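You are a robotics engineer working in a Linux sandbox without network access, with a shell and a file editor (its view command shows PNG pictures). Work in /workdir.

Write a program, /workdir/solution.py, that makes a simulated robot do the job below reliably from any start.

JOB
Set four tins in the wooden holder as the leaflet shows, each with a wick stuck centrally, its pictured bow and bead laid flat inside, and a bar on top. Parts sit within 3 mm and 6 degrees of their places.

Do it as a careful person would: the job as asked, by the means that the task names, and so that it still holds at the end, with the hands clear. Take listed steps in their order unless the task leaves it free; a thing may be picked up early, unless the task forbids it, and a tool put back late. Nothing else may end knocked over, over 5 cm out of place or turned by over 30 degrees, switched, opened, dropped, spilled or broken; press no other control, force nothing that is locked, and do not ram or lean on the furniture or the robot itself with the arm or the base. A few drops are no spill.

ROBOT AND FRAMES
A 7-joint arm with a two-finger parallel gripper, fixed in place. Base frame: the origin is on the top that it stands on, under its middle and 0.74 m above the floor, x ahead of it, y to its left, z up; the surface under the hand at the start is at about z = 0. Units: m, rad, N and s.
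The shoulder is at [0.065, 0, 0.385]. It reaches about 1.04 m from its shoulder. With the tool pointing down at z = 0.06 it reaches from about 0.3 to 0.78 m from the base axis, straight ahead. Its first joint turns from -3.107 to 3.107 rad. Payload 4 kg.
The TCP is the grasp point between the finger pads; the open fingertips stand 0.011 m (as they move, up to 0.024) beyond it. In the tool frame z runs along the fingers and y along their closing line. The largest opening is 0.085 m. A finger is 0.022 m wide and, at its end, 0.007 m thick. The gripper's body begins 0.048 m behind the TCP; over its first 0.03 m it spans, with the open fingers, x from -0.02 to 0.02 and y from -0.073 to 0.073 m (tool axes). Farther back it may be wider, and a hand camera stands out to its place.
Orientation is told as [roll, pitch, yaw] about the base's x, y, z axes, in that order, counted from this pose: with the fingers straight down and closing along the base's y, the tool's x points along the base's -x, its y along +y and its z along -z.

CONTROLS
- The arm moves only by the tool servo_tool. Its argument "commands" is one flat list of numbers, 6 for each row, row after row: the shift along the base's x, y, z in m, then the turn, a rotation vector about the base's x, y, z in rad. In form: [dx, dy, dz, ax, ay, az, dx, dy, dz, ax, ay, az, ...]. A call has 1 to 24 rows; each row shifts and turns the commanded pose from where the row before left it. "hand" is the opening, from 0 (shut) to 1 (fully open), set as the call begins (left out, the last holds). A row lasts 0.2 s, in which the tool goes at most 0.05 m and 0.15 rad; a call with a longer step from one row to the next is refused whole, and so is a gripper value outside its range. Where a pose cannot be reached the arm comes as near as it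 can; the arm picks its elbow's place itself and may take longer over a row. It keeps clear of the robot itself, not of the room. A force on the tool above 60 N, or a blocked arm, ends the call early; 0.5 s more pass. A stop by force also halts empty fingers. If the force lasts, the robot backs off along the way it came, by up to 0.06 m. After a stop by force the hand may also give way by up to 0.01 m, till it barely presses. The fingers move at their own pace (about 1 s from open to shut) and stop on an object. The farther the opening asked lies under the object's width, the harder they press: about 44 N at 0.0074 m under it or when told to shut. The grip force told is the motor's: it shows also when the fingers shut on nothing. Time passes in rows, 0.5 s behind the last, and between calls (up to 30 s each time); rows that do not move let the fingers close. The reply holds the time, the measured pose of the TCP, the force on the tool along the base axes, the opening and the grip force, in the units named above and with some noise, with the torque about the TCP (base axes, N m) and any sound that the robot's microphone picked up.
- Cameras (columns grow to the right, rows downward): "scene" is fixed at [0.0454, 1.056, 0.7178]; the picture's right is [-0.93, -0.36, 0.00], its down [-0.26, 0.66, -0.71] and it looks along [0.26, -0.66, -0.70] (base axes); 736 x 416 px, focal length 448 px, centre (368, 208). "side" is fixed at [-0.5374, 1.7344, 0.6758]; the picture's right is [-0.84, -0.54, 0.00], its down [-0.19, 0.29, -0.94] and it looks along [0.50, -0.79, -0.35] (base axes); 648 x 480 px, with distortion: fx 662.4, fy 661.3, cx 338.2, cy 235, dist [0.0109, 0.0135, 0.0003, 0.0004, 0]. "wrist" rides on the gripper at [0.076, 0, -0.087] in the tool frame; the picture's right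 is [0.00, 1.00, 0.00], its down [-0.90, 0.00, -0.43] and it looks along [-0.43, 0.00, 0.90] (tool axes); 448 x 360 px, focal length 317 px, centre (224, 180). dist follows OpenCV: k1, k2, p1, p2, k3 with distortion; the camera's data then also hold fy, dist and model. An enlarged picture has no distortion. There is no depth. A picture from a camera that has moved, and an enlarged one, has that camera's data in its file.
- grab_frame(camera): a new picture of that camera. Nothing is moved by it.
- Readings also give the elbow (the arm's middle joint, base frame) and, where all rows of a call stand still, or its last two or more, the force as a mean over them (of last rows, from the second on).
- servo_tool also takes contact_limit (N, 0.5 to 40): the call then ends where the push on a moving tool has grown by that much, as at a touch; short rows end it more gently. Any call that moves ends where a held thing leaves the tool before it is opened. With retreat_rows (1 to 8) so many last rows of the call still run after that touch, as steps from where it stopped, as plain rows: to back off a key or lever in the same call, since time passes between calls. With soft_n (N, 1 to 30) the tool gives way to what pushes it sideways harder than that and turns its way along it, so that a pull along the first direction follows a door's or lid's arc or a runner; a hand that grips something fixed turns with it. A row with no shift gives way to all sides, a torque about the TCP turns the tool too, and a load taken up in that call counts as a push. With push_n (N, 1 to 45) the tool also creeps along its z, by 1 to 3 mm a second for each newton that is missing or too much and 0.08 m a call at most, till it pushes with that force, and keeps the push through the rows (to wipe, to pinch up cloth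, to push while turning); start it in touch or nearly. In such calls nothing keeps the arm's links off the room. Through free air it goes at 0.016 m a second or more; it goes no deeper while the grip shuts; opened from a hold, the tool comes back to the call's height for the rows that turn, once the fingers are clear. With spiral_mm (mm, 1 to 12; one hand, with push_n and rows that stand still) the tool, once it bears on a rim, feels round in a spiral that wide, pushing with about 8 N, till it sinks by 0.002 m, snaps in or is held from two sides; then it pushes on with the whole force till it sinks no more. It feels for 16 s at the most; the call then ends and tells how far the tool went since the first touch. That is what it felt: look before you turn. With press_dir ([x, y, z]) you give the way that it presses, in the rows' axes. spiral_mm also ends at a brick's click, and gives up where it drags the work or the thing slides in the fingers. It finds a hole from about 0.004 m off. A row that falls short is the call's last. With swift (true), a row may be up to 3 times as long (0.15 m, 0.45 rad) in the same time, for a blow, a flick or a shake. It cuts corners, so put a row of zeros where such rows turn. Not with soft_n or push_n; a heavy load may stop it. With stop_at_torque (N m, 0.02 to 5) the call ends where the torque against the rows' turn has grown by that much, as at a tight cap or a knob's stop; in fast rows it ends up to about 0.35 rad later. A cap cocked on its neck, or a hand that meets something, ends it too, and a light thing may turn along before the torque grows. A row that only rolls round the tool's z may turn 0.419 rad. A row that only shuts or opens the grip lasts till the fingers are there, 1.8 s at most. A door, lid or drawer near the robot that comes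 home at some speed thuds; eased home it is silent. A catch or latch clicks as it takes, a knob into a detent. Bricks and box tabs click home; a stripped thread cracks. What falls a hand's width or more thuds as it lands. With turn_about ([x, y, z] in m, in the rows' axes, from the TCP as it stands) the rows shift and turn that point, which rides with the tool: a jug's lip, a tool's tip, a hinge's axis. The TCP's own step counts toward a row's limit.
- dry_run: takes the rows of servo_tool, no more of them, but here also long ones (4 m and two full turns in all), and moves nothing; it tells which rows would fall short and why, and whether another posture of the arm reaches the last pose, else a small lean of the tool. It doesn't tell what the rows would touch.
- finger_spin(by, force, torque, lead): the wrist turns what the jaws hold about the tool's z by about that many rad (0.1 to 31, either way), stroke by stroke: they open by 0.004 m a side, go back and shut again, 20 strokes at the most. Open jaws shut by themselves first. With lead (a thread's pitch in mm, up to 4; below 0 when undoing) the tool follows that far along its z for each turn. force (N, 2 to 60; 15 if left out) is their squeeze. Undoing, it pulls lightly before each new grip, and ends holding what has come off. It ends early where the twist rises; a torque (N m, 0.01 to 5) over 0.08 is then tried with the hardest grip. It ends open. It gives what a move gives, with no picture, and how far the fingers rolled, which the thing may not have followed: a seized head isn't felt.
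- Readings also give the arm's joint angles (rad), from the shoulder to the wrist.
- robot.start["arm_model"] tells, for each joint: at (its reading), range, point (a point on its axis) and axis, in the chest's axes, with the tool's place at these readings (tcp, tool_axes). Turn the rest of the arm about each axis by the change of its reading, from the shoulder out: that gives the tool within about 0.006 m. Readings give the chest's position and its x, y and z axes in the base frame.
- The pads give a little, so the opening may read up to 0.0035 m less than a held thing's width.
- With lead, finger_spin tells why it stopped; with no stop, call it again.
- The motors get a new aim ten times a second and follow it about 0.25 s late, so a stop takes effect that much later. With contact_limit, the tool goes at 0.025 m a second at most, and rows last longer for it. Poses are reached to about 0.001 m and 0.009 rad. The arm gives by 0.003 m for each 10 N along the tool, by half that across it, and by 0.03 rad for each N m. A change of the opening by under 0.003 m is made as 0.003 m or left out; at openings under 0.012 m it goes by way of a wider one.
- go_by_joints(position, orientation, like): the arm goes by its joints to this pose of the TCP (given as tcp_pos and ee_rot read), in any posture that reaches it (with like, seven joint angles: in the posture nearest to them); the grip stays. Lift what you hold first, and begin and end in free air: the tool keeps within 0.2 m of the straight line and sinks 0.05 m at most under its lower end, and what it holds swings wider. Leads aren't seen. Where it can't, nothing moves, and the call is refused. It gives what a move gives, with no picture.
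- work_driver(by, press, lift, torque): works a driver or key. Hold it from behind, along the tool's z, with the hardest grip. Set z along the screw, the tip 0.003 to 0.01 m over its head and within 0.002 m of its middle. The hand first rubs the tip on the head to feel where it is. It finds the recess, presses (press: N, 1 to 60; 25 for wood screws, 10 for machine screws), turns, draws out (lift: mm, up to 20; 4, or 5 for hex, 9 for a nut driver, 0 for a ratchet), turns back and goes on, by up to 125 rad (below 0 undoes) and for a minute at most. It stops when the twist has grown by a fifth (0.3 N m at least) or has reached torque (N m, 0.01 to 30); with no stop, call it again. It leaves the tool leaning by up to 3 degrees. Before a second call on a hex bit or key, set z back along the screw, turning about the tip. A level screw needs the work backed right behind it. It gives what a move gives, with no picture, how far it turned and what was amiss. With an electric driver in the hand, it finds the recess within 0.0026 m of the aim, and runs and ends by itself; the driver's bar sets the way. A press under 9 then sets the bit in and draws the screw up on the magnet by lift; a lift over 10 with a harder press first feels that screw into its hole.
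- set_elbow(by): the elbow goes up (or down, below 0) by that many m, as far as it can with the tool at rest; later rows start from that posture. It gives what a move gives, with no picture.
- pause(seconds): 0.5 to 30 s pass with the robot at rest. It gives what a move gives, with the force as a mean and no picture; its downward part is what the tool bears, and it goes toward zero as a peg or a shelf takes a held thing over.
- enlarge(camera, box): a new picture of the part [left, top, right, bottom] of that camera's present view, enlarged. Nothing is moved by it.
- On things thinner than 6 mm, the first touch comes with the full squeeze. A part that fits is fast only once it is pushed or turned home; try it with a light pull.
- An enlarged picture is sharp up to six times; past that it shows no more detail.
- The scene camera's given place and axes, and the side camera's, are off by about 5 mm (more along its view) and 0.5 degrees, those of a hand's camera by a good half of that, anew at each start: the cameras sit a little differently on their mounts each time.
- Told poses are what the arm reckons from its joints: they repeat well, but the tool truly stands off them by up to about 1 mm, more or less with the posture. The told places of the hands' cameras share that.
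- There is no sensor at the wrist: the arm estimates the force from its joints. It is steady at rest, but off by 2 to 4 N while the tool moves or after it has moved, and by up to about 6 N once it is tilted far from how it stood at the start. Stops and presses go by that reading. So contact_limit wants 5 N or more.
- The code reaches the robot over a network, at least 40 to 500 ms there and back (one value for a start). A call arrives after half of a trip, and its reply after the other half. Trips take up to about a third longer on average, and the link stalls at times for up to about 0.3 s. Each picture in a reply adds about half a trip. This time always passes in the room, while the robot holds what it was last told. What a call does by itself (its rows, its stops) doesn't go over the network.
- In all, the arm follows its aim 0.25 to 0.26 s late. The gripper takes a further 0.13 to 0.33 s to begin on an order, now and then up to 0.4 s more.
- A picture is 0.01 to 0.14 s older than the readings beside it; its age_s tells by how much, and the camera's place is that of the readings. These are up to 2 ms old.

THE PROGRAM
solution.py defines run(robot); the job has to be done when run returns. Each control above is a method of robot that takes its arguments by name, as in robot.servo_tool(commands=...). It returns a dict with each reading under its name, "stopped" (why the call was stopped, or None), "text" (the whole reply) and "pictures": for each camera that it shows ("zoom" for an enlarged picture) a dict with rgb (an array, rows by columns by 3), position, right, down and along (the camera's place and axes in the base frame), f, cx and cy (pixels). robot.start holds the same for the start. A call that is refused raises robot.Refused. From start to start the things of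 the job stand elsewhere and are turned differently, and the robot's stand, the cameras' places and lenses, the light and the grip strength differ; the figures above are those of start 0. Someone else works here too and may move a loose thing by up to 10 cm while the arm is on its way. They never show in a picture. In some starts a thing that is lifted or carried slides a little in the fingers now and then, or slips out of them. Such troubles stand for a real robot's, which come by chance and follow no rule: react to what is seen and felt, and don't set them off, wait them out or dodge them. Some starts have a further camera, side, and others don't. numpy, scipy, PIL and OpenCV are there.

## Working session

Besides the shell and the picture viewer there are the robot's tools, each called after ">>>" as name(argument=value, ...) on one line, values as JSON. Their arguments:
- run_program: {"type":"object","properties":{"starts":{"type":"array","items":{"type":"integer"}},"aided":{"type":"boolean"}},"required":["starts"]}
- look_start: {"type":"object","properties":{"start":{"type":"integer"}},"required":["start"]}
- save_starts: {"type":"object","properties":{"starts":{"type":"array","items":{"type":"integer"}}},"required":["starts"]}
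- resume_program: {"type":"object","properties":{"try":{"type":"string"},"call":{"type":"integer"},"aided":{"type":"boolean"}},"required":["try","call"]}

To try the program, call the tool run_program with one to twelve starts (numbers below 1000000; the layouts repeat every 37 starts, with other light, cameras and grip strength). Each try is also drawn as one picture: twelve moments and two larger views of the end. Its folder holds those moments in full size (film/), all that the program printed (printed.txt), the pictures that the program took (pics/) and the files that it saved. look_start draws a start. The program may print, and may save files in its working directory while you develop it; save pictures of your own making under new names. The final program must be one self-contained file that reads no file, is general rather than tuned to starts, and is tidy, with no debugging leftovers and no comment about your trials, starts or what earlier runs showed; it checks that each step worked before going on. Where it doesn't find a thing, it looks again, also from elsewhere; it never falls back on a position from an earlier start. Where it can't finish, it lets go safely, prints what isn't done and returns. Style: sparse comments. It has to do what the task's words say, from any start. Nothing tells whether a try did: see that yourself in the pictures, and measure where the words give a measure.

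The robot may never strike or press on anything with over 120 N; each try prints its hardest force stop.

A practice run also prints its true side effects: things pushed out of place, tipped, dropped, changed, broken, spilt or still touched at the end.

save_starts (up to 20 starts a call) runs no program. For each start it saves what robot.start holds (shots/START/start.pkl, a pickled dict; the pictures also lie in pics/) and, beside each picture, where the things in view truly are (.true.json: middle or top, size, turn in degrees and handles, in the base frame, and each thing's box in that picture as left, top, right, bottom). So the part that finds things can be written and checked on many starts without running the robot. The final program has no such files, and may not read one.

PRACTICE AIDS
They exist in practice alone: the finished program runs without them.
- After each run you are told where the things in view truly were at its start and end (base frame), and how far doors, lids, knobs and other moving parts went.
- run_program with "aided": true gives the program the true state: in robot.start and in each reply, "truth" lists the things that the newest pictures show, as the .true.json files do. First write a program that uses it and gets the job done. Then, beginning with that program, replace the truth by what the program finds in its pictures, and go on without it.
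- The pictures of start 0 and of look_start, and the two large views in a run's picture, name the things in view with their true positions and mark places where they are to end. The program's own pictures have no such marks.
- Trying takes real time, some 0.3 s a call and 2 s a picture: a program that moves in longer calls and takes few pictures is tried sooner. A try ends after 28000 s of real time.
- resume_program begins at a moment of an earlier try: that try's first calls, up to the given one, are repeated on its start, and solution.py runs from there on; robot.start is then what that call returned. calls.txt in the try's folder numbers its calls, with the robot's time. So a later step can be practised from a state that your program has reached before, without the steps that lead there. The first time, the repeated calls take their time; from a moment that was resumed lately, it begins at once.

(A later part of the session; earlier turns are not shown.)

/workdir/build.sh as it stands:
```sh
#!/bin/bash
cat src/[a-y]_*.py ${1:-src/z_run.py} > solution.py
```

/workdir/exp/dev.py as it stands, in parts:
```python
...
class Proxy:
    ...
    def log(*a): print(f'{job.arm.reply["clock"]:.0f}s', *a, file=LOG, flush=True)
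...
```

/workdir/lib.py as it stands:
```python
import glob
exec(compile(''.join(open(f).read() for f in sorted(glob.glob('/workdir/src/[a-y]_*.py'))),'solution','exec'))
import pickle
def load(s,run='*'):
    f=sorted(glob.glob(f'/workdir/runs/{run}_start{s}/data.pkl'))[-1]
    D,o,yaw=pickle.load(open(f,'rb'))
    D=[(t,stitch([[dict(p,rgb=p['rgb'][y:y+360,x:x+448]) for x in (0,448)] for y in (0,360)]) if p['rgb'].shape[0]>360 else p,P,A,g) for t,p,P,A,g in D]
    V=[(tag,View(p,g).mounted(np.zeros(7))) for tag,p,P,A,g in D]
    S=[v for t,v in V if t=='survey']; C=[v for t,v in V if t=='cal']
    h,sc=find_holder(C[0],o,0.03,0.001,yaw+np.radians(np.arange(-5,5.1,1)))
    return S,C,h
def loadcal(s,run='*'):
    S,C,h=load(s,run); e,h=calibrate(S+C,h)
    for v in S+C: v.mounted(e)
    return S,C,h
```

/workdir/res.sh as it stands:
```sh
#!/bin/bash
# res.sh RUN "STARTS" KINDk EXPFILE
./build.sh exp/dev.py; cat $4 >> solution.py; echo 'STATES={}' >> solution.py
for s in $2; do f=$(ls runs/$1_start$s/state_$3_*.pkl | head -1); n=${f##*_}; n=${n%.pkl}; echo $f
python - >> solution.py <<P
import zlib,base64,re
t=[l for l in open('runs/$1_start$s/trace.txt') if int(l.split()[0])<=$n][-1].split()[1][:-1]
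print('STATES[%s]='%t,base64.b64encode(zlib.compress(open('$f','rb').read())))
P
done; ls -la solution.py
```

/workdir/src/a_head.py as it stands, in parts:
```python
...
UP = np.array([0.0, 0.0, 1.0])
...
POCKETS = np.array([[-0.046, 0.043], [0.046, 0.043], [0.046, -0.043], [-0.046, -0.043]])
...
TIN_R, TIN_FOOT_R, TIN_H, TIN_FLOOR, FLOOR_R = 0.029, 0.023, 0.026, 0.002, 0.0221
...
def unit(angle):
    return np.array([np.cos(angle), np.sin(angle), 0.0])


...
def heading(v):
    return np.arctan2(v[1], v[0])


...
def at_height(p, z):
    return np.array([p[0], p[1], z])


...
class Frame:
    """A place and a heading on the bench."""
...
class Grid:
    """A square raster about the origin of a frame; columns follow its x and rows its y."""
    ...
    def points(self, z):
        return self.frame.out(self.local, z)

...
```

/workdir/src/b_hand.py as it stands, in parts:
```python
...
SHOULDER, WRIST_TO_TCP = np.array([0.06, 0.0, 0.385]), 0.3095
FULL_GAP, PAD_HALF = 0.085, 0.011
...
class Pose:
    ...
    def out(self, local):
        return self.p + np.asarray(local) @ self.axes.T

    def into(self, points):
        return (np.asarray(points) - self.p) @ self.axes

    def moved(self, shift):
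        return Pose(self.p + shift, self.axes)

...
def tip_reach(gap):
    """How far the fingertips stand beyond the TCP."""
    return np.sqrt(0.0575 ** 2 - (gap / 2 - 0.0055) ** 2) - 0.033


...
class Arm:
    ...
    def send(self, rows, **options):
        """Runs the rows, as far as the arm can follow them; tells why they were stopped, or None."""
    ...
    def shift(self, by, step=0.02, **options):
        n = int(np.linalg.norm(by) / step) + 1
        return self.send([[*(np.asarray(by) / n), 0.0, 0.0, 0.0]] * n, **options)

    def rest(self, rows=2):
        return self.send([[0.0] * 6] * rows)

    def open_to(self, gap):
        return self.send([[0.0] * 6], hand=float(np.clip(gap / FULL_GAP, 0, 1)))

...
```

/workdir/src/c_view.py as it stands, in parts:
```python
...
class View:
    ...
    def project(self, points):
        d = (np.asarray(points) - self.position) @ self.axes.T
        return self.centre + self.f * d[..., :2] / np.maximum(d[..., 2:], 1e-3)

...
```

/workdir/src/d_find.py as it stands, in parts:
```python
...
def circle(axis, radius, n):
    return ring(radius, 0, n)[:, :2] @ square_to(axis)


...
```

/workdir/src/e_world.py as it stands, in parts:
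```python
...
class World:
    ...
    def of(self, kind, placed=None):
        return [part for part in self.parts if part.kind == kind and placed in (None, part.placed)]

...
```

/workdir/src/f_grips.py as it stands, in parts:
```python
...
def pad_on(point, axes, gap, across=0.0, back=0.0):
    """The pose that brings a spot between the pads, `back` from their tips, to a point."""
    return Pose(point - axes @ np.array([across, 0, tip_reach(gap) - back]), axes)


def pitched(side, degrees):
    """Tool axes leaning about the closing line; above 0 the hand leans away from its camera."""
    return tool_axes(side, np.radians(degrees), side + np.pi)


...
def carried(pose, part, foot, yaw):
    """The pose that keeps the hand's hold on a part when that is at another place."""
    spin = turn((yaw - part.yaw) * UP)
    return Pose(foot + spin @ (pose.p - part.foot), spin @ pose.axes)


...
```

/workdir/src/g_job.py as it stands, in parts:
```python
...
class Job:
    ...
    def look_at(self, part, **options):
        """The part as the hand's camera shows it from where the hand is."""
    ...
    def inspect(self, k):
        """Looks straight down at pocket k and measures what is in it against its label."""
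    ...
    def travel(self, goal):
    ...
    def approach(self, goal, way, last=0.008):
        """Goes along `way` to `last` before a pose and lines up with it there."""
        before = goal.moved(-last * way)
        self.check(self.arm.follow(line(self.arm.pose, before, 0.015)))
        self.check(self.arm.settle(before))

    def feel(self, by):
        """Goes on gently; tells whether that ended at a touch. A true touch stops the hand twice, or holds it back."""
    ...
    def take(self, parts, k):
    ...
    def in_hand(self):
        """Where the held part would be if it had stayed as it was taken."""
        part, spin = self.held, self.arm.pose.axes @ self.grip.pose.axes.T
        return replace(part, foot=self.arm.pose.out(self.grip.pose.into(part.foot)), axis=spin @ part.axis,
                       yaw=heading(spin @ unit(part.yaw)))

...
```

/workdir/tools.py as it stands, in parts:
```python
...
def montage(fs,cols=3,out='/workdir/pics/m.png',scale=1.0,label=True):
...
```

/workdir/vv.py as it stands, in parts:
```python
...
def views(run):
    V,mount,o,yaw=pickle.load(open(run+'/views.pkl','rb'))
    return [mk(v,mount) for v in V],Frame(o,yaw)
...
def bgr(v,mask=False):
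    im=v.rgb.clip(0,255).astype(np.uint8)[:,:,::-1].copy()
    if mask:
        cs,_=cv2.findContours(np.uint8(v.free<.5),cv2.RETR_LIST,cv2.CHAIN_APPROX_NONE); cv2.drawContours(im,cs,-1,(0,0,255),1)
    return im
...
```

```bash
cd /workdir; grep -E ' W |INSPECT|!!' runs/046_start3/log.txt | tr -s ' ' | cut -c1-200
```

```text
875s INSPECT #1 0 | tin [-0.25 -0.34] 0.0 m0.14 s1.00 t0 | wick [-2.69 0.35] 0.0 m0.90 s1.00 | bow [10.55 0.7 ] -0.2 m0.73 s0.92 t0
900s W [ 0.6 -0.5 -60.9] at [-6.31 -0.59] z 41.4 gap 0.0144 Fz -1.2 False tin [-0.36 -0.32] bow [10.82 0.95] -0.8
901s W [-0.4 -0. 0. ] at [-6.31 -0.69] z 41.3 gap 0.0144 Fz -1.5 False tin [-0.39 -0.4 ] bow [10.84 0.92] -1.3
903s W [-1.9 -0. 0. ] at [-9.21 -0.29] z 41.3 gap 0.0144 Fz -1.3 False tin [-0.34 -0.05] bow [10.75 1. ] -0.5
904s W [ 0. 0. -9.] at [-8.51 -0.09] z 38.6 gap 0.0144 Fz 0.3 True tin [-0.31 -0.32] bow [10.76 0.95] -1.3
906s W [ 0. 0. -6.3] at [-8.51 -0.09] z 38.6 gap 0.0144 Fz 1.1 True tin [-0.32 -0.37] bow [10.86 0.94] -1.3
909s W [0. 0. 0.] at [-9.01 -0.59] z 39.1 gap 0.014 Fz -1.2 False tin [-0.44 -0.08] bow [11.68 1.71] -2.3
910s W [0. 0. 0.] at [-8.91 -0.59] z 39.2 gap 0.014 Fz -1.2 False tin [-0.41 -0.13] bow [11.64 1.75] -2.3
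912s W [0. 0. 0.] at [-8.81 -0.59] z 39.2 gap 0.0168 Fz -1.2 False tin [-0.58 -0.13] bow [11.7 1.52] -3.3
913s W [0. 0. 0.] at [-8.81 -0.59] z 39.2 gap 0.0168 Fz -1.3 False tin [-0.51 -0.14] bow [11.65 1.55] -3.0
916s W [ 1.5 0. 12. ] at [-7.51 -0.19] z 50.9 gap 0.0172 Fz -1.8 False tin [-0.63 -0.23] bow [11.62 1.43] -4.0
922s INSPECT #18 0 | tin [-0.45 -0.37] 0.0 m0.20 s1.00 t0 | wick [-2.81 0.47] 0.0 m0.95 s1.00 | bow [11.25 1.07] -3.8 m1.02 s0.93 t0 | bead [-15.46 -0.33] 0.0 m0.96 s0.95 t0
926s INSPECT #20 1 | tin [0.5 0.01] 0.0 m0.17 s1.00 t0 | wick [-1.32 -0.15] 0.0 m0.61 s1.00 t0 | bow [11.77 -0.54] -0.1 m0.93 s0.94 t0
952s W [ -0.6 0.1 -60.9] at [-5.71 -0.61] z 41.7 gap 0.0144 Fz -2.0 False tin [0.45 0.24] bow [11.18 -0.54] -0.3
953s W [-0.4 -0. 0. ] at [-5.51 -0.51] z 42.0 gap 0.0144 Fz -2.1 False tin [0.51 0.31] bow [11.14 -0.58] -0.6
954s W [-1.3 -0. 0. ] at [-7.11 0.29] z 42.0 gap 0.0144 Fz -1.6 False tin [0.59 0.11] bow [11.16 -0.59] -0.6
956s W [ 0. 0. -9.] at [-6.91 0.59] z 38.8 gap 0.0144 Fz -0.7 True tin [0.81 0.16] bow [11.19 -0.61] -0.7
958s W [ 0. 0. -5.8] at [-7.41 -0.31] z 38.6 gap 0.0144 Fz -0.4 True tin [0.41 0.23] bow [11.2 -0.62] -0.4
961s W [0. 0. 0.] at [-7.21 -0.21] z 38.7 gap 0.0148 Fz -0.3 False tin [ 0.1 -0.05] bow [11.17 -0.69] -0.4
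962s W [0. 0. 0.] at [-7.11 -0.21] z 38.8 gap 0.0148 Fz -0.3 False tin [ 0.08 -0.07] bow [11.18 -0.67] -0.3
963s W [0. 0. 0.] at [-7.11 -0.21] z 38.8 gap 0.0148 Fz -0.5 False tin [ 0.07 -0.07] bow [11.19 -0.67] -0.3
965s W [0. 0. 0.] at [-7.11 -0.21] z 38.8 gap 0.0148 Fz -0.2 False tin [ 0.06 -0.06] bow [11.18 -0.66] -0.1
967s W [0. 0. 0.] at [-7.11 -0.21] z 38.8 gap 0.018 Fz -0.4 False tin [0.08 0.03] bow [11.19 -0.74] -0.2
968s W [0. 0. 0.] at [-7.11 -0.21] z 38.8 gap 0.018 Fz -0.2 False tin [ 0.07 -0.07] bow [11.21 -0.74] -0.4
970s W [ 1.5 0. 12. ] at [-5.81 -0.51] z 50.8 gap 0.018 Fz -2.8 False tin [ 0.19 -0.21] bow [11.1 -0.62] -0.1
977s INSPECT #39 1 | tin [ 0.12 -0.43] 0.0 m0.15 s1.00 t0 | wick [-1.76 -0.76] 0.0 m0.64 s1.00 t0 | bow [11.38 -1.12] -0.1 m0.89 s0.94 t0 | bead [-12.62 4.98] 0.0 minf s0.91 t38
981s INSPECT #41 2 | tin [ 0.07 -0.49] 0.0 m0.17 s1.00 t0 | wick [-1.71 -0.12] 0.0 m0.60 s1.00 t0 | bow [11.4 0.55] 0.3 m0.86 s0.90 t0
1005s W [ 0. -0.1 -60.1] at [-5.83 -0.21] z 41.3 gap 0.0144 Fz -1.1 False tin [ 0.07 -0.23] bow [11.66 0.98] 0.2
1007s W [-0.4 -0. 0. ] at [-5.73 -0.11] z 41.6 gap 0.0144 Fz -1.1 False tin [ 0.1 -0.2] bow [11.63 0.94] -0.1
1008s W [-1.4 -0. 0. ] at [-7.63 0.39] z 41.5 gap 0.0144 Fz -1.4 False tin [ 0.17 -0.2 ] bow [11.39 0.93] 0.2
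1010s W [ 0. 0. -9.] at [-7.33 -0.01] z 38.5 gap 0.0144 Fz 0.1 True tin [ 0.22 -0.28] bow [11.47 1.05] -0.2
1012s W [ 0. 0. -6.] at [-7.23 0.19] z 38.5 gap 0.0144 Fz -1.1 True tin [ 0.18 -0.23] bow [11.62 1.28] 0.3
1015s W [0. 0. 0.] at [-7.73 -0.41] z 38.7 gap 0.0156 Fz -1.3 False tin [0.16 0.58] bow [12.26 2.91] 4.5
1016s W [0. 0. 0.] at [-7.53 -0.41] z 38.8 gap 0.0156 Fz -1.2 False tin [-0.01 0.52] bow [12.2 3.07] 5.4
1018s W [ 1.5 0. 12. ] at [-5.93 -0.41] z 50.3 gap 0.0156 Fz 0.4 False tin [0.24 0.22] bow [12.09 2.97] 4.6
1026s INSPECT #56 2 | tin [-0.21 0.36] 0.0 m0.14 s1.00 t0 | wick [-1.97 0.73] 0.0 m0.70 s1.00 t0 | bow [11.94 3.35] 4.3 m1.48 s0.89 t0 | bead [-13.66 -0.12] 0.0 m0.36 s0.92 t0
1030s INSPECT #58 3 | tin [0.27 0.54] 0.0 m0.20 s1.00 t0 | wick [-1.9 0.64] 0.0 m0.72 s1.00 t0 | bow [11.21 1.11] 2.7 m0.84 s0.88
1051s W [ -0.3 0.3 -60.3] at [-5.83 0.71] z 42.3 gap 0.0136 Fz -1.3 False tin [0.6 0.57] bow [11.11 0.45] 2.0
1053s W [-0.4 -0. 0. ] at [-5.83 0.71] z 42.4 gap 0.0136 Fz -1.1 False tin [0.6 0.56] bow [11.13 0.43] 1.9
1054s W [-1.1 -0. 0. ] at [-6.93 1.21] z 42.6 gap 0.0136 Fz -1.2 False tin [0.6 0.49] bow [11.05 0.47] 2.1
1056s W [-0.1 -0. 0. ] at [-6.93 1.21] z 42.5 gap 0.0136 Fz -1.2 False tin [0.52 0.52] bow [11.13 0.45] 2.1
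1057s W [-0.1 -0. 0. ] at [-6.93 1.21] z 42.5 gap 0.0136 Fz -1.2 False tin [0.53 0.53] bow [11.12 0.45] 2.0
1058s W [-0.1 -0. 0. ] at [-8.03 0.91] z 42.2 gap 0.0136 Fz -0.7 False tin [0.33 0.53] bow [11.02 0.46] 2.2
1060s W [ 0. 0. -9.] at [-7.83 1.51] z 39.1 gap 0.0136 Fz 0.8 True tin [0.52 0.55] bow [10.99 0.35] 0.8
1062s W [ 0. 0. -5.9] at [-7.73 1.21] z 39.2 gap 0.0136 Fz -0.2 True tin [0.54 0.64] bow [10.93 0.42] 0.6
1065s W [0. 0. 0.] at [-7.33 1.01] z 39.4 gap 0.0136 Fz -0.3 False tin [-0.01 0.72] bow [11.33 0.4 ] 1.2
1066s W [0. 0. 0.] at [-7.33 1.01] z 39.4 gap 0.0136 Fz -0.2 False tin [-0.01 0.71] bow [11.19 0.32] -0.2
1068s W [0. 0. 0.] at [-7.33 1.01] z 39.4 gap 0.016 Fz -0.4 False tin [-0.12 0.71] bow [11.19 0.44] 1.3
1070s W [0. 0. 0.] at [-7.33 1.01] z 39.4 gap 0.016 Fz -0.2 False tin [-0.09 0.71] bow [11.28 0.42] 1.2
1072s W [ 1.5 0. 12. ] at [-6.43 0.61] z 51.6 gap 0.016 Fz -1.2 False tin [-0.09 0.65] bow [11.16 0.45] 1.5
1079s INSPECT #78 3 | tin [-0.14 0.46] 0.0 m0.16 s1.00 t0 | wick [-2.5 0.61] 0.0 m0.86 s1.00 t0 | bow [10.77 1. ] 1.9 m0.72 s0.90 | bead [-14.6 1.19] 0.0 m0.78 s0.91
!! Not done: bow 1, bow 3, bead 2, bar 1, bar 2, bar 3, bar 4
!! real 118
```

```bash
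cd /workdir; ls runs/043_start3/state_tin0*; grep -A30 STOCK runs/043_start3/log.txt | head -24 | tr -s ' '; cat > exp/x1.py <<'E'
def experiment(job,log):
    arm,w=job.arm,job.world
    tin=min(w.of('tin'),key=lambda t:abs(np.linalg.norm((t.foot-SHOULDER)[:2])-0.5))
    job.take(w.of('bead'),None); bead=job.held
    side=heading(tin.foot-SHOULDER); F=Frame(tin.foot,side)
    place=(F.out([-0.008,0],tin.foot[2]+TIN_FLOOR+0.0004),bead.yaw+side-heading(job.grip.pose.axes[:,2]))
    pose=carried(job.grip.pose,bead,*place)
    job.travel(pose.moved(0.06*UP)); job.approach(pose,-UP,0.003); job.feel(-0.006*UP); arm.shift(0.0006*UP)
    ey=unit(side+np.pi/2); last=[None]
    def look(tag):
        tin.foot=job.look_at(tin).foot; t=F.into(tin.foot)*1000
        b=job.in_hand()
        log('  W',tag,'tin',t,'d',t-last[0] if last[0] is not None else '','bead in tin',(F.into(b.foot)-F.into(tin.foot))*1000,'z',round(b.foot[2]*1000,1),'gap',arm.gap,arm.reply['grip_force']); last[0]=t
    look('start')
    for i in range(4): arm.shift(0.002*ey,0.001); look('push')
    def timed(g,rows=None):
        c=arm.reply['clock']
        arm.send(rows or [[0.0]*6],hand=g/FULL_GAP); return round(arm.reply['clock']-c,2)
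    for sq,asks in ((0.011,[0.001]),(0.011,[0.0,0.003]),(0.0125,[0.001]),(0.011,[-0.0005,0.003]),(0.011,[0.003]),(0.011,['move']),(0.009,[0.001]),(0.0125,['move'])):
        arm.open_to(0.0175); arm.open_to(sq); arm.rest(2)
        for i in range(2): arm.shift(0.002*ey,0.001); tin.foot=tin.foot+0.001*ey; look('push')
        g=arm.gap
        for a in asks:
            t=timed(g+0.0012,[[0,0,0.0002,0,0,0]]) if a=='move' else timed(g+a)
            g1=arm.gap; arm.rest(1); look(f'sq {sq} ask {a} t {t} g {g1}')
    job.held=None; arm.shift(0.06*UP)
E
./res.sh 043 "3" tin0 exp/x1.py
```

```text
runs/043_start3/state_tin0_110.pkl
127s STOCK 808 
 tin [-177.59 208.61 0. ] yaw -0.0 sc 0.84 
 tin [ 20.16 139.6 0. ] yaw -0.0 sc 0.83 
 tin [-59.48 314.97 0. ] yaw -0.0 sc 0.82 
 tin [-164.59 99.82 0. ] yaw -0.0 sc 0.80 
 bar [151.06 -21.53 0. ] yaw 15.5 sc 0.51 
 bar [163.07 104.33 0. ] yaw 59.2 sc 0.50 
 bar [ 94.25 305.33 0. ] yaw 17.5 sc 0.49 
 bar [119.8 217.73 0. ] yaw 152.8 sc 0.49 
 wick [-137.93 25.92 0. ] yaw -0.0 ax [0. 0. 1.] sc 0.95 
 wick [-111.94 -48.06 0. ] yaw -0.0 ax [0. 0. 1.] sc 0.93 
 wick [ 106.72 -274.96 0. ] yaw -0.0 ax [-0.01 -0. 1. ] sc 0.89 
 wick [ 83.8 -311.94 0. ] yaw -0.0 ax [0.01 0.01 1. ] sc 0.87 
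 bead [ -82.3 -185.37 4. ] yaw 177.7 sc 0.84 
 bow [ -77.6 -139.43 4. ] yaw -20.8 sc 0.83 
 bow [ 47.66 -151.94 4. ] yaw -5.6 sc 0.83 
 bow [ -35.95 -143.64 4. ] yaw 14.3 sc 0.80 
 bead [ 43.11 -197.6 4. ] yaw -164.3 sc 0.79 
 bow [ 6.22 -147.96 4. ] yaw 4.4 sc 0.78 
 bead [ 1.39 -193.61 4. ] yaw -46.1 sc 0.77 
 bead [ -40.58 -189.53 4. ] yaw -176.0 sc 0.73
127s PLAN 0 tin [-177.59 208.61 0. ] yaw -0.0 sc 0.84 cost 0.0 direct True rights False lean [ 0. -0. 0.] twist 0.07 w 0.072
164s look #0 tin [-178.16 209.55 0. ] yaw -0.0 sc 1.00 d [-0.57 0.94] 0.0 TRUE [-177.89 209.83 13. ] yaw 90 tilt 0
172s feel [ -0.18 0.42 -20.27] False z 33.2 F [ 0.5 2.1 -1.7]
runs/043_start3/state_tin0_110.pkl
-rw-r--r-- 1 agent agent 605124 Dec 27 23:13 solution.py
```

>>> resume_program(try="043_start3", call=110)

```text
start 3: the program ran to its end; ended at 252 s after 121 calls; force stops 0; side effects: wt bead0 is still touched; picture: runs/049_start3/film.png
truly, at the start (base frame, m): unwicked tin middle [0.12, 0.551, 0.013], turned -132.0 degrees; tabbed wick middle [0.37, 0.138, 0.027], turned 128.0 degrees; puffy black bow middle [0.292, 0.302, 0.008], turned -86.0 degrees; large yellow bead middle [0.245, 0.261, 0.011], turned -96.0 degrees; wick bar middle [0.38, 0.756, 0.006], turned -162.0 degrees; unwicked tin middle [0.225, 0.766, 0.013], turned 167.0 degrees; tabbed wick middle [0.174, 0.402, 0.027], turned 73.0 degrees; puffy red bow middle [0.209, 0.31, 0.008], turned -111.0 degrees; large green bead middle [0.329, 0.252, 0.011], turned -96.0 degrees; wick bar middle [0.405, 0.669, 0.006], turned -27.0 degrees; unwicked tin middle [0.305, 0.59, 0.013], turned 101.0 degrees; tabbed wick middle [0.148, 0.476, 0.027], turned -62.0 degrees; puffy blue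 bow middle [0.334, 0.298, 0.008], turned -96.0 degrees; large pink bead middle [0.204, 0.265, 0.011], turned -96.0 degrees; wick bar middle [0.448, 0.555, 0.006], turned -121.0 degrees; unwicked tin middle [0.108, 0.66, 0.013], turned 0.0 degrees
truly, at the end (base frame, m): unwicked tin middle [0.085, 0.554, 0.013], turned -130.0 degrees; tabbed wick middle [0.37, 0.138, 0.027], turned 128.0 degrees; puffy black bow middle [0.292, 0.302, 0.008], turned -86.0 degrees; large yellow bead middle [0.079, 0.55, 0.175], turned -59.0 degrees; wick bar middle [0.38, 0.756, 0.006], turned -162.0 degrees; unwicked tin middle [0.225, 0.766, 0.013], turned 167.0 degrees; tabbed wick middle [0.174, 0.402, 0.027], turned 73.0 degrees; puffy red bow middle [0.209, 0.31, 0.008], turned -111.0 degrees; large green bead middle [0.329, 0.252, 0.011], turned -96.0 degrees; wick bar middle [0.405, 0.669, 0.006], turned -27.0 degrees; unwicked tin middle [0.305, 0.59, 0.013], turned 101.0 degrees; tabbed wick middle [0.148, 0.476, 0.027], turned -62.0 degrees; puffy blue bow middle [0.334, 0.298, 0.008], turned -96.0 degrees; large pink bead middle [0.204, 0.265, 0.011], turned -96.0 degrees; wick bar middle [0.448, 0.555, 0.006], turned -121.0 degrees; unwicked tin middle [0.108, 0.66, 0.013], turned 0.0 degrees
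Not done: tin 1, tin 2, tin 3, tin 4, wick 1, wick 2, wick 3, wick 4, bow 1, bow 2, bow 3, bow 4, bead 1, bead 2, bead 3, bead 4, bar 1, bar 2, bar 3, bar 4
real 51
```

```bash
cd /workdir; grep -E ' W |!!|feel' runs/049_start3/log.txt | tr -s ' ' | cut -c1-200
```

```text
141s feel [ 0.26 2.12 -13.51] False z 35.8 F [ 0.4 -0.4 -0.4]
160s feel [-0. -0. -6.] True z 33.6 F [ 0.1 1.4 -0.8]
161s W start tin [1.51 1.01] d bead in tin [-9.07 -1.64] z 2.1 gap 0.0136 17.5
162s W push tin [1.38 1.13] d [-0.13 0.13] bead in tin [-9.66 0.16] z 3.1 gap 0.0136 17.7
164s W push tin [1.22 1.2 ] d [-0.16 0.07] bead in tin [-9.25 2.43] z 2.0 gap 0.0136 17.5
166s W push tin [1.5 0.93] d [ 0.28 -0.27] bead in tin [-8.85 4.7 ] z 2.1 gap 0.0136 17.3
167s W push tin [1.22 2.65] d [-0.28 1.72] bead in tin [-9.21 5.12] z 2.3 gap 0.0136 17.4
172s W push tin [0.74 4.75] d [-0.49 2.09] bead in tin [-8.5 5.47] z 2.5 gap 0.0136 17.5
174s W push tin [0.24 7.66] d [-0.5 2.92] bead in tin [-7.69 5.2 ] z 2.3 gap 0.0136 17.6
177s W sq 0.011 ask 0.001 t 1.8 g 0.0156 tin [0.22 8.91] d [-0.02 1.25] bead in tin [-7.44 3.68] z 2.6 gap 0.0156 0.0
182s W push tin [-0.06 10.17] d [-0.28 1.25] bead in tin [-7.83 3.86] z 2.6 gap 0.0136 17.8
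184s W push tin [-0. 10.75] d [0.05 0.58] bead in tin [-7.73 5.51] z 2.6 gap 0.0136 18.3
186s W sq 0.011 ask 0.0 t 1.8 g 0.0136 tin [-0.06 15.43] d [-0.06 4.68] bead in tin [-7.66 0.72] z 2.6 gap 0.0136 0.4
189s W sq 0.011 ask 0.003 t 1.7 g 0.0164 tin [-0.08 15.44] d [-0.02 0. ] bead in tin [-7.64 0.72] z 2.6 gap 0.0164 0.1
194s W push tin [ 0.19 15.45] d [0.27 0.02] bead in tin [-7.48 3.17] z 2.3 gap 0.0136 2.3
196s W push tin [ 0.3 15.86] d [0.11 0.41] bead in tin [-7.44 4.99] z 2.5 gap 0.0136 1.8
198s W sq 0.0125 ask 0.001 t 1.1 g 0.0136 tin [ 0.31 15.84] d [ 0. -0.03] bead in tin [-7.53 4.9 ] z 2.4 gap 0.0136 2.2
203s W push tin [ 0.42 17.59] d [0.11 1.75] bead in tin [-7.09 5.42] z 3.1 gap 0.0136 17.6
205s W push tin [-0.08 19.75] d [-0.5 2.16] bead in tin [-7.61 5.16] z 2.8 gap 0.0136 17.7
208s W sq 0.011 ask -0.0005 t 2.0 g 0.0132 tin [ 0.23 24.93] d [0.31 5.19] bead in tin [-7.55 0.22] z 2.5 gap 0.0132 0.0
210s W sq 0.011 ask 0.003 t 1.7 g 0.0164 tin [ 0.32 24.92] d [ 0.09 -0.01] bead in tin [-7.64 0.23] z 2.5 gap 0.0164 0.1
216s W push tin [ 0.44 24.66] d [ 0.12 -0.26] bead in tin [-7.3 1.85] z 2.3 gap 0.0132 17.4
217s W push tin [ 0.68 24.81] d [0.23 0.15] bead in tin [-7.41 4.12] z 2.2 gap 0.0132 17.7
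220s W sq 0.011 ask 0.003 t 1.9 g 0.016 tin [ 0.45 28.07] d [-0.22 3.26] bead in tin [-7.27 0.75] z 2.2 gap 0.016 0.0
225s W push tin [ 0.53 28.32] d [0.07 0.25] bead in tin [-7.09 2.74] z 2.1 gap 0.0132 17.8
226s W push tin [ 0.47 28.16] d [-0.06 -0.17] bead in tin [-7.32 5.49] z 2.4 gap 0.0132 17.6
229s W sq 0.011 ask move t 1.7 g 0.0144 tin [-0.02 32.72] d [-0.49 4.56] bead in tin [-7. 0.71] z 3.4 gap 0.0144 0.2
234s W push tin [ 0.28 32.99] d [0.3 0.27] bead in tin [-7.26 2.77] z 3.0 gap 0.0128 17.4
236s W push tin [ 0.14 33.56] d [-0.13 0.57] bead in tin [-6.78 3.54] z 2.9 gap 0.0128 17.8
239s W sq 0.009 ask 0.001 t 1.9 g 0.0136 tin [ 0.42 37.02] d [0.28 3.46] bead in tin [-6.91 0.6 ] z 2.8 gap 0.0136 0.0
244s W push tin [ 0.31 36.96] d [-0.11 -0.06] bead in tin [-6.69 3.29] z 2.8 gap 0.0128 0.5
245s W push tin [ 0.48 36.85] d [ 0.17 -0.11] bead in tin [-7.86 5.1 ] z 2.7 gap 0.0128 0.4
248s W sq 0.0125 ask move t 1.2 g 0.0128 tin [ 0.53 36.89] d [0.05 0.05] bead in tin [-7.79 4.87] z 2.7 gap 0.0128 0.5
!! Not done: tin 1, tin 2, tin 3, tin 4, wick 1, wick 2, wick 3, wick 4, bow 1, bow 2, bow 3, bow 4, bead 1, bead 2, bead 3, bead 4, bar 1, bar 2, bar 3, bar 4
!! real 51
```

```bash
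cd /workdir; cat > exp/x1.py <<'E'
def experiment(job,log):
    arm,w=job.arm,job.world
    tin=min(w.of('tin'),key=lambda t:abs(np.linalg.norm((t.foot-SHOULDER)[:2])-0.5))
    job.take(w.of('bead'),None); bead=job.held
    side=heading(tin.foot-SHOULDER); F=Frame(tin.foot,side)
    place=(F.out([-0.008,0],tin.foot[2]+TIN_FLOOR+0.0004),bead.yaw+side-heading(job.grip.pose.axes[:,2]))
    pose=carried(job.grip.pose,bead,*place)
    job.travel(pose.moved(0.06*UP)); job.approach(pose,-UP,0.003); job.feel(-0.006*UP); arm.shift(0.0006*UP)
    ey=unit(side+np.pi/2)
    def off():
        tin.foot=job.look_at(tin).foot
        return (F.into(job.in_hand().foot)-F.into(tin.foot))*1000
    def timed(g,rows=None):
        c=arm.reply['clock']
        arm.send(rows or [[0.0]*6],hand=g/FULL_GAP); return round(arm.reply['clock']-c,2)
    V=[(11,1),(11,3.6),(11,4.2),(12.1,1),(12.1,2),(12.1,3.6),(0,3.6),(11,2),(11,3.3),(12.1,3),(11,5),(12.1,0.5),(9,3.6),(11,3.6),(12.1,1.6),(11,1)]
    for i,(sq,a) in enumerate(V):
        s=1 if i//4%2==0 else -1
        if i: arm.open_to(0.0175); arm.open_to(sq/1000); arm.rest(2)
        o=off(); arm.shift((s*6.8-o[1])/1000*ey+(-8-o[0])/1000*unit(side),0.001); tin.foot=tin.foot+0.0015*s*ey; o=off()
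        g,f=arm.gap,arm.reply['grip_force']; t=timed(g+a/1000); g1=arm.gap; arm.rest(1); o2=off()
        log(f'  W sq {sq} gap {g*1000:.1f} F {f} ask +{a} t {t} -> {g1*1000:.1f} {arm.gap*1000:.1f} F {arm.reply["grip_force"]}',o,o2,'widest',round(g*1000+2*(abs(o[1])-s*o2[1]),1))
    job.held=None; arm.open_to(0.018); arm.shift(0.06*UP)
E
./res.sh 043 "3" tin0 exp/x1.py
```

```text
runs/043_start3/state_tin0_110.pkl
-rw-r--r-- 1 agent agent 605027 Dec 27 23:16 solution.py
```

>>> resume_program(try="043_start3", call=110)

```text
start 3: the program ran to its end; ended at 300 s after 166 calls; force stops 0; side effects: none; picture: runs/050_start3/film.png
truly, at the start (base frame, m): unwicked tin middle [0.12, 0.551, 0.013], turned -132.0 degrees; tabbed wick middle [0.37, 0.138, 0.027], turned 128.0 degrees; puffy black bow middle [0.292, 0.302, 0.008], turned -86.0 degrees; large yellow bead middle [0.245, 0.261, 0.011], turned -96.0 degrees; wick bar middle [0.38, 0.756, 0.006], turned -162.0 degrees; unwicked tin middle [0.225, 0.766, 0.013], turned 167.0 degrees; tabbed wick middle [0.174, 0.402, 0.027], turned 73.0 degrees; puffy red bow middle [0.209, 0.31, 0.008], turned -111.0 degrees; large green bead middle [0.329, 0.252, 0.011], turned -96.0 degrees; wick bar middle [0.405, 0.669, 0.006], turned -27.0 degrees; unwicked tin middle [0.305, 0.59, 0.013], turned 101.0 degrees; tabbed wick middle [0.148, 0.476, 0.027], turned -62.0 degrees; puffy blue bow middle [0.334, 0.298, 0.008], turned -96.0 degrees; large pink bead middle [0.204, 0.265, 0.011], turned -96.0 degrees; wick bar middle [0.448, 0.555, 0.006], turned -121.0 degrees; unwicked tin middle [0.108, 0.66, 0.013], turned 0.0 degrees
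truly, at the end (base frame, m): unwicked tin middle [0.115, 0.542, 0.013], turned -136.0 degrees; tabbed wick middle [0.37, 0.138, 0.027], turned 128.0 degrees; puffy black bow middle [0.292, 0.302, 0.008], turned -86.0 degrees; large yellow bead middle [0.114, 0.53, 0.01], turned -72.0 degrees; wick bar middle [0.38, 0.756, 0.006], turned -162.0 degrees; unwicked tin middle [0.225, 0.766, 0.013], turned 167.0 degrees; tabbed wick middle [0.174, 0.402, 0.027], turned 73.0 degrees; puffy red bow middle [0.209, 0.31, 0.008], turned -111.0 degrees; large green bead middle [0.329, 0.252, 0.011], turned -96.0 degrees; wick bar middle [0.405, 0.669, 0.006], turned -27.0 degrees; unwicked tin middle [0.305, 0.59, 0.013], turned 101.0 degrees; tabbed wick middle [0.148, 0.476, 0.027], turned -62.0 degrees; puffy blue bow middle [0.334, 0.298, 0.008], turned -96.0 degrees; large pink bead middle [0.204, 0.265, 0.011], turned -96.0 degrees; wick bar middle [0.448, 0.555, 0.006], turned -121.0 degrees; unwicked tin middle [0.108, 0.66, 0.013], turned 0.0 degrees
Not done: tin 1, tin 2, tin 3, tin 4, wick 1, wick 2, wick 3, wick 4, bow 1, bow 2, bow 3, bow 4, bead 1, bead 2, bead 3, bead 4, bar 1, bar 2, bar 3, bar 4
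real 73
```

```bash
cd /workdir; grep -E ' W ' runs/050_start3/log.txt | tr -s ' ' | cut -c1-200
```

```text
164s W sq 11 gap 14.4 F 18.9 ask +1 t 2.0 -> 14.0 16.4 F 0.1 [-7.87 4.43] [-7.46 -0.09] widest 23.4
172s W sq 11 gap 14.0 F 16.7 ask +3.6 t 1.6 -> 18.0 18.0 F 0.0 [-7.68 4.58] [-7.81 1.98] widest 19.2
181s W sq 11 gap 14.0 F 16.8 ask +4.2 t 1.6 -> 17.6 17.6 F 0.1 [-7.6 4.67] [-7.75 2.22] widest 18.9
189s W sq 12.1 gap 14.0 F 17.2 ask +1 t 1.8 -> 15.2 15.2 F 0.0 [-8.44 4.72] [-8.33 1.11] widest 21.2
198s W sq 12.1 gap 14.0 F 15.8 ask +2 t 1.7 -> 16.0 16.0 F 0.2 [-7.52 -4.99] [-7.24 -1.03] widest 21.9
207s W sq 12.1 gap 13.6 F 16.7 ask +3.6 t 1.6 -> 17.6 17.6 F 0.1 [-8.4 -4.74] [-7.97 -2.45] widest 18.2
215s W sq 0 gap 13.6 F 26.0 ask +3.6 t 1.6 -> 17.6 17.6 F 0.2 [-6.91 -4.99] [-6.72 -1.12] widest 21.3
224s W sq 11 gap 14.0 F 17.5 ask +2 t 1.7 -> 15.6 15.6 F 0.0 [-7.91 -5.06] [-7.4 -1.87] widest 20.4
232s W sq 11 gap 13.6 F 18.1 ask +3.3 t 1.9 -> 16.4 16.4 F 0.1 [-7.56 4.95] [-7.34 1.89] widest 19.7
241s W sq 12.1 gap 13.6 F 17.1 ask +3 t 1.9 -> 16.4 16.4 F 0.1 [-7.79 4.41] [-7.31 -0.3 ] widest 23.0
250s W sq 11 gap 13.2 F 17.7 ask +5 t 1.6 -> 18.4 18.4 F 0.0 [-7.73 4.73] [-7.49 0.01] widest 22.6
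258s W sq 12.1 gap 13.2 F 16.5 ask +0.5 t 2.0 -> 13.6 13.6 F 0.1 [-7.62 4.72] [-7.34 -0.27] widest 23.2
268s W sq 9 gap 13.6 F 17.7 ask +3.6 t 1.6 -> 17.6 17.6 F 0.2 [-8.65 -4.96] [-8.32 -2.45] widest 18.6
276s W sq 11 gap 13.6 F 16.8 ask +3.6 t 1.9 -> 16.8 16.8 F 0.0 [-7.4 -5.23] [-7.57 -0.52] widest 23.0
285s W sq 12.1 gap 13.6 F 16.6 ask +1.6 t 1.8 -> 14.8 14.8 F 0.0 [-7.54 -4.9 ] [-6.92 -0.17] widest 23.1
294s W sq 11 gap 12.4 F 16.1 ask +1 t 1.9 -> 13.6 13.6 F 0.0 [-7.31 -5.79] [-6.86 -1.22] widest 21.5
```

```bash
cd /workdir; cat > /tmp/p.py <<'E'
import sys; sys.path.insert(0,'/workdir')
from vv import *
V,h=views('runs/047_start3')
ims=[]
for n,k in ((10,1),(17,1),(33,2)):
    v=V[n]; f=Frame(h.out(POCKETS[k],0),h.yaw)
    g=Grid(f,0.025,0.0001); P=v.project(g.points(0.012).reshape(-1,3)).reshape(*g.shape,2).astype(np.float32)
    im=cv2.remap(bgr(v),P[...,0],P[...,1],cv2.INTER_CUBIC)
    for x in range(0,501,50):
        for y in range(0,501,50): cv2.circle(im,(x,y),1,(0,255,0),-1)
    ims.append(im)
montage(ims,3)
E
python /tmp/p.py
```

```text
(no output)
```

View /workdir/pics/m.png

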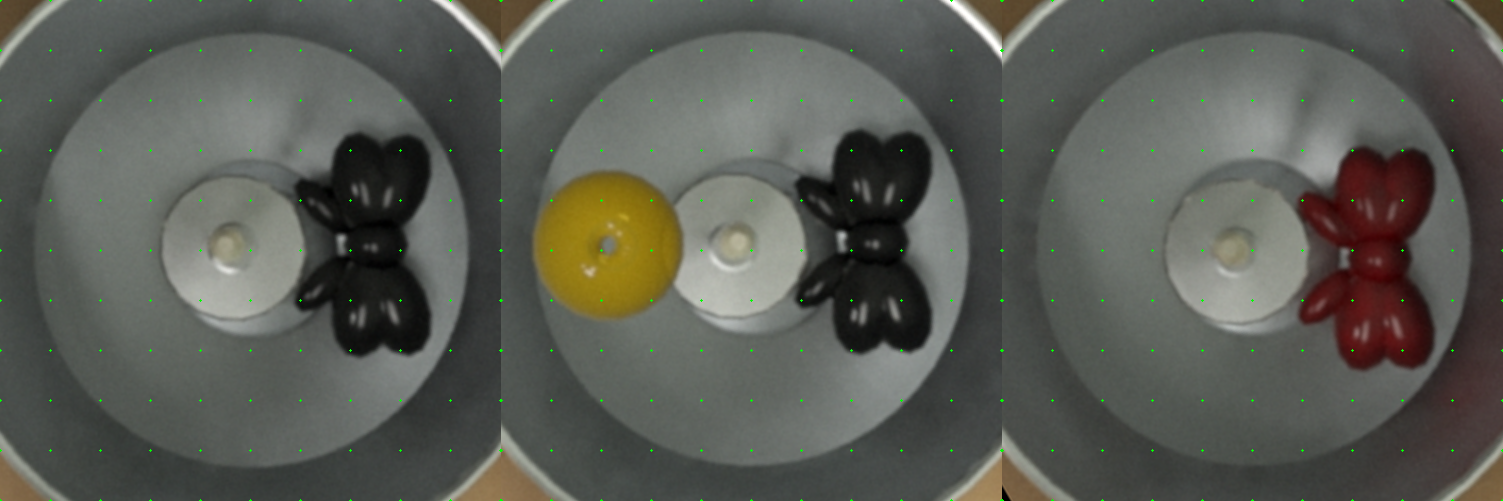

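```bash
cd /workdir; cat > exp/x2.py <<'E'
def experiment(job,log):
    arm,w=job.arm,job.world
    tin=min(w.of('tin'),key=lambda t:abs(np.linalg.norm((t.foot-SHOULDER)[:2])-0.5))
    side=heading(tin.foot-SHOULDER); ex,ey=unit(side),unit(side+np.pi/2)
    arm.open_to(0.016)
    def corner(): return arm.pose.out([-PAD_HALF,0,tip_reach(arm.gap)])
    def off():
        tin.foot=job.look_at(tin).foot
        c=corner()-tin.foot; return np.array([c@ex,c@ey,c[2]-TIN_FLOOR])*1000
    first=True
    for lean,z in ((6.5,5.3),(0,5.3),(0,7.5),(-8,6.5)):
        axes=pitched(side,lean)
        pose=pad_on(tin.foot-0.011*ex+(TIN_FLOOR+z/1000)*UP,axes,arm.gap,-PAD_HALF)
        if first: job.travel(pose.moved(0.06*UP)); off(); pose=pad_on(tin.foot-0.011*ex+(TIN_FLOOR+z/1000)*UP,axes,arm.gap,-PAD_HALF); first=False
        job.approach(pose,-UP,0.0)
        for x in (-12,-14.5,-16.5):
            for s in (1,-1):
                o=off(); arm.shift(((x-o[0])*ex+(0-o[1])*ey+(z-o[2])*UP)/1000,0.002)
                arm.shift(s*(0.006+(x+12)*0.0007)*ey,0.0007); tin.foot=tin.foot+0.0015*s*ey; o=off()
                log('  W lean',lean,'gap',arm.gap,o,'room',round(arm.gap*1000+2*abs(o[1]),1))
    arm.shift(0.06*UP)
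E
./res.sh 043 "3" tin0 exp/x2.py
```

```text
runs/043_start3/state_tin0_110.pkl
-rw-r--r-- 1 agent agent 604662 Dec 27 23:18 solution.py
```

>>> resume_program(try="043_start3", call=110)

```text
start 3: the program ran to its end; ended at 243 s after 113 calls; force stops 0; side effects: none; picture: runs/051_start3/film.png
truly, at the start (base frame, m): unwicked tin middle [0.12, 0.551, 0.013], turned -132.0 degrees; tabbed wick middle [0.37, 0.138, 0.027], turned 128.0 degrees; puffy black bow middle [0.292, 0.302, 0.008], turned -86.0 degrees; large yellow bead middle [0.245, 0.261, 0.011], turned -96.0 degrees; wick bar middle [0.38, 0.756, 0.006], turned -162.0 degrees; unwicked tin middle [0.225, 0.766, 0.013], turned 167.0 degrees; tabbed wick middle [0.174, 0.402, 0.027], turned 73.0 degrees; puffy red bow middle [0.209, 0.31, 0.008], turned -111.0 degrees; large green bead middle [0.329, 0.252, 0.011], turned -96.0 degrees; wick bar middle [0.405, 0.669, 0.006], turned -27.0 degrees; unwicked tin middle [0.305, 0.59, 0.013], turned 101.0 degrees; tabbed wick middle [0.148, 0.476, 0.027], turned -62.0 degrees; puffy blue bow middle [0.334, 0.298, 0.008], turned -96.0 degrees; large pink bead middle [0.204, 0.265, 0.011], turned -96.0 degrees; wick bar middle [0.448, 0.555, 0.006], turned -121.0 degrees; unwicked tin middle [0.108, 0.66, 0.013], turned 0.0 degrees
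truly, at the end (base frame, m): unwicked tin middle [0.118, 0.539, 0.013], turned -130.0 degrees; tabbed wick middle [0.37, 0.138, 0.027], turned 128.0 degrees; puffy black bow middle [0.292, 0.302, 0.008], turned -86.0 degrees; large yellow bead middle [0.245, 0.261, 0.011], turned -96.0 degrees; wick bar middle [0.38, 0.756, 0.006], turned -162.0 degrees; unwicked tin middle [0.225, 0.766, 0.013], turned 167.0 degrees; tabbed wick middle [0.174, 0.402, 0.027], turned 73.0 degrees; puffy red bow middle [0.209, 0.31, 0.008], turned -111.0 degrees; large green bead middle [0.329, 0.252, 0.011], turned -96.0 degrees; wick bar middle [0.405, 0.669, 0.006], turned -27.0 degrees; unwicked tin middle [0.305, 0.59, 0.013], turned 101.0 degrees; tabbed wick middle [0.148, 0.476, 0.027], turned -62.0 degrees; puffy blue bow middle [0.334, 0.298, 0.008], turned -96.0 degrees; large pink bead middle [0.204, 0.265, 0.011], turned -96.0 degrees; wick bar middle [0.448, 0.555, 0.006], turned -121.0 degrees; unwicked tin middle [0.108, 0.66, 0.013], turned 0.0 degrees
Not done: tin 1, tin 2, tin 3, tin 4, wick 1, wick 2, wick 3, wick 4, bow 1, bow 2, bow 3, bow 4, bead 1, bead 2, bead 3, bead 4, bar 1, bar 2, bar 3, bar 4
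real 38
```

```bash
cd /workdir; grep -E ' W ' runs/051_start3/log.txt | tr -s ' ' | cut -c1-200
cat > exp/x3.py <<'E'
def experiment(job,log):
    arm,w=job.arm,job.world; side=job.holder.yaw; ex,ey=unit(side),unit(side+np.pi/2)
    for k,edges in ((1,(-7,-5.5,-4)),(2,(-4.7,-3,-2))):
      for e in edges:
        job.inspect(k); bow=job.done['bow'][k]; arm.open_to(0.015); tin=job.done['tin'][k]
        pose=pad_on(at_height(bow.foot+e/1000*ex,tin.foot[2]+TIN_FLOOR+0.009),pitched(side,-3),arm.gap,PAD_HALF)
        job.travel(pose.moved(0.056*UP)); job.approach(pose,-UP,0.0)
        c=arm.pose.out([PAD_HALF,0,tip_reach(arm.gap)])-bow.foot
        t=job.feel(-0.0065*UP); c2=arm.pose.out([PAD_HALF,0,tip_reach(arm.gap)])-bow.foot
        log('  W edge',e,'at',np.array([c@ex,c@ey])*1000,'touch',t,'z',round(c2[2]*1000,1),'gap',arm.gap)
        arm.shift(0.06*UP,0.01)
      job.inspect(k)
E
./res.sh 043 "3" bead0 exp/x3.py
```

```text
143s W lean 6.5 gap 0.016 [-11.21 3.19 5.4 ] room 22.4
147s W lean 6.5 gap 0.016 [-10.88 -2.78 5.5 ] room 21.6
151s W lean 6.5 gap 0.016 [-13.65 1.56 5.2 ] room 19.1
155s W lean 6.5 gap 0.016 [-13.81 -2.34 5.1 ] room 20.7
158s W lean 6.5 gap 0.016 [-15.56 0.68 4.8 ] room 17.4
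161s W lean 6.5 gap 0.016 [-15.95 -1.3 5.9 ] room 18.6
168s W lean 0 gap 0.016 [-12.13 2.73 4.96] room 21.5
172s W lean 0 gap 0.016 [-10.3 -3.27 5.44] room 22.5
176s W lean 0 gap 0.016 [-14.15 2.58 5.24] room 21.2
180s W lean 0 gap 0.016 [-14.55 -2.22 5.34] room 20.4
184s W lean 0 gap 0.016 [-15.73 1.46 5.26] room 18.9
187s W lean 0 gap 0.016 [-15.44 -2.21 5.54] room 20.4
195s W lean 0 gap 0.016 [-11.18 3.06 7.3 ] room 22.1
199s W lean 0 gap 0.016 [-12.02 -3.59 7.82] room 23.2
203s W lean 0 gap 0.016 [-13.58 2.86 7.02] room 21.7
207s W lean 0 gap 0.016 [-14.32 -2.75 7.82] room 21.5
211s W lean 0 gap 0.016 [-16.21 2.04 7.12] room 20.1
214s W lean 0 gap 0.016 [-15.73 -2.31 7.7 ] room 20.6
220s W lean -8 gap 0.016 [-13.08 2.82 6.59] room 21.6
224s W lean -8 gap 0.016 [-12.77 -2.5 6.49] room 21.0
228s W lean -8 gap 0.016 [-14.18 3.27 6.49] room 22.5
232s W lean -8 gap 0.016 [-15.34 -2.27 6.59] room 20.5
235s W lean -8 gap 0.016 [-15.51 2.66 6.29] room 21.3
239s W lean -8 gap 0.016 [-16.63 -2.34 6.79] room 20.7
runs/043_start3/state_bead0_582.pkl
-rw-r--r-- 1 agent agent 604223 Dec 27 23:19 solution.py
```

>>> resume_program(try="043_start3", call=582)

```text
start 3: the program ran to its end; ended at 990 s after 72 calls; force stops 0; side effects: none; picture: runs/052_start3/film.png
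truly, at the start (base frame, m): unwicked tin middle [0.12, 0.551, 0.013], turned -132.0 degrees; tabbed wick middle [0.37, 0.138, 0.027], turned 128.0 degrees; puffy black bow middle [0.292, 0.302, 0.008], turned -86.0 degrees; large yellow bead middle [0.245, 0.261, 0.011], turned -96.0 degrees; wick bar middle [0.38, 0.756, 0.006], turned -162.0 degrees; unwicked tin middle [0.225, 0.766, 0.013], turned 167.0 degrees; tabbed wick middle [0.174, 0.402, 0.027], turned 73.0 degrees; puffy red bow middle [0.209, 0.31, 0.008], turned -111.0 degrees; large green bead middle [0.329, 0.252, 0.011], turned -96.0 degrees; wick bar middle [0.405, 0.669, 0.006], turned -27.0 degrees; unwicked tin middle [0.305, 0.59, 0.013], turned 101.0 degrees; tabbed wick middle [0.148, 0.476, 0.027], turned -62.0 degrees; puffy blue bow middle [0.334, 0.298, 0.008], turned -96.0 degrees; large pink bead middle [0.204, 0.265, 0.011], turned -96.0 degrees; wick bar middle [0.448, 0.555, 0.006], turned -121.0 degrees; unwicked tin middle [0.108, 0.66, 0.013], turned 0.0 degrees
truly, at the end (base frame, m): unwicked tin middle [0.332, 0.493, 0.019], turned -162.0 degrees; tabbed wick middle [0.33, 0.493, 0.035], turned -170.0 degrees; puffy black bow middle [0.346, 0.493, 0.013], turned -90.0 degrees; large yellow bead middle [0.245, 0.261, 0.011], turned -96.0 degrees; wick bar middle [0.38, 0.756, 0.006], turned -162.0 degrees; unwicked tin middle [0.24, 0.408, 0.019], turned 153.0 degrees; tabbed wick middle [0.33, 0.408, 0.035], turned 86.0 degrees; puffy red bow middle [0.345, 0.409, 0.013], turned -90.0 degrees; large green bead middle [0.329, 0.252, 0.011], turned -96.0 degrees; wick bar middle [0.405, 0.669, 0.006], turned -27.0 degrees; unwicked tin middle [0.332, 0.407, 0.019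], turned 100.0 degrees; tabbed wick middle [0.238, 0.408, 0.035], turned -47.0 degrees; puffy blue bow middle [0.251, 0.494, 0.013], turned -90.0 degrees; large pink bead middle [0.204, 0.265, 0.011], turned -96.0 degrees; wick bar middle [0.448, 0.555, 0.006], turned -121.0 degrees; unwicked tin middle [0.239, 0.493, 0.019], turned -16.0 degrees
Not done: bow 2, bow 3, bead 1, bead 2, bead 3, bead 4, bar 1, bar 2, bar 3, bar 4
real 38
```

```bash
cd /workdir; grep -E ' W |INSP' runs/052_start3/log.txt | tr -s ' ' | cut -c1-200
```

```text
876s INSPECT #1 1 | tin [0.54 0.01] 0.0 m0.18 s1.00 | wick [-1.4 -0.15] 0.0 m0.65 s1.00 | bow [11.83 -0.54] -0.1 m0.95 s0.94
885s W edge -7 at [-7.11 -0.05] touch False z 2.4 gap 0.0152
892s INSPECT #3 1 | tin [ 0.27 -0.4 ] 0.0 m0.16 s1.00 | wick [-1.71 -0.6 ] 0.0 m0.66 s1.00 | bow [11.54 -0.92] 0.1 m0.90 s0.94
902s W edge -5.5 at [-5.99 -0.2 ] touch False z 2.3 gap 0.0152
909s INSPECT #5 1 | tin [ 0.23 -0.37] 0.0 m0.14 s1.00 | wick [-1.73 -0.73] 0.0 m0.66 s1.00 | bow [12.94 -0.59] -0.3 m1.29 s0.94
920s W edge -4 at [-3.74 -0.14] touch True z 5.8 gap 0.0148
927s INSPECT #7 1 | tin [ 0.26 -0.36] 0.0 m0.15 s1.00 | wick [-1.64 -0.68] 0.0 m0.64 s1.00 | bow [13.38 -0.07] -0.3 m1.41 s0.94
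931s INSPECT #9 2 | tin [ 0.03 -0.39] 0.0 m0.13 s1.00 | wick [-1.73 0.1 ] 0.0 m0.61 s1.00 | bow [11.36 0.62] 0.1 m0.86 s0.90
941s W edge -4.7 at [-4.37 0.53] touch True z 5.9 gap 0.0152
949s INSPECT #11 2 | tin [-0.02 -0.48] 0.0 m0.16 s1.00 | wick [-1.77 -0.11] 0.0 m0.60 s1.00 | bow [11.76 1.14] 0.3 m1.07 s0.88
960s W edge -3 at [-3.13 0.18] touch True z 6.4 gap 0.0156
968s INSPECT #13 2 | tin [ 0.05 -0.37] 0.0 m0.12 s1.00 | wick [-1.7 -0.02] 0.0 m0.59 s1.00 | bow [12.38 1.97] 0.2 m1.34 s0.88
979s W edge -2 at [-2.05 -0.18] touch True z 7.1 gap 0.0152
987s INSPECT #15 2 | tin [0.37 0.23] 0.0 m0.15 s1.00 | wick [-1.37 0.55] 0.0 m0.59 s1.00 | bow [12.99 2.31] 0.5 m1.50 s0.83
```

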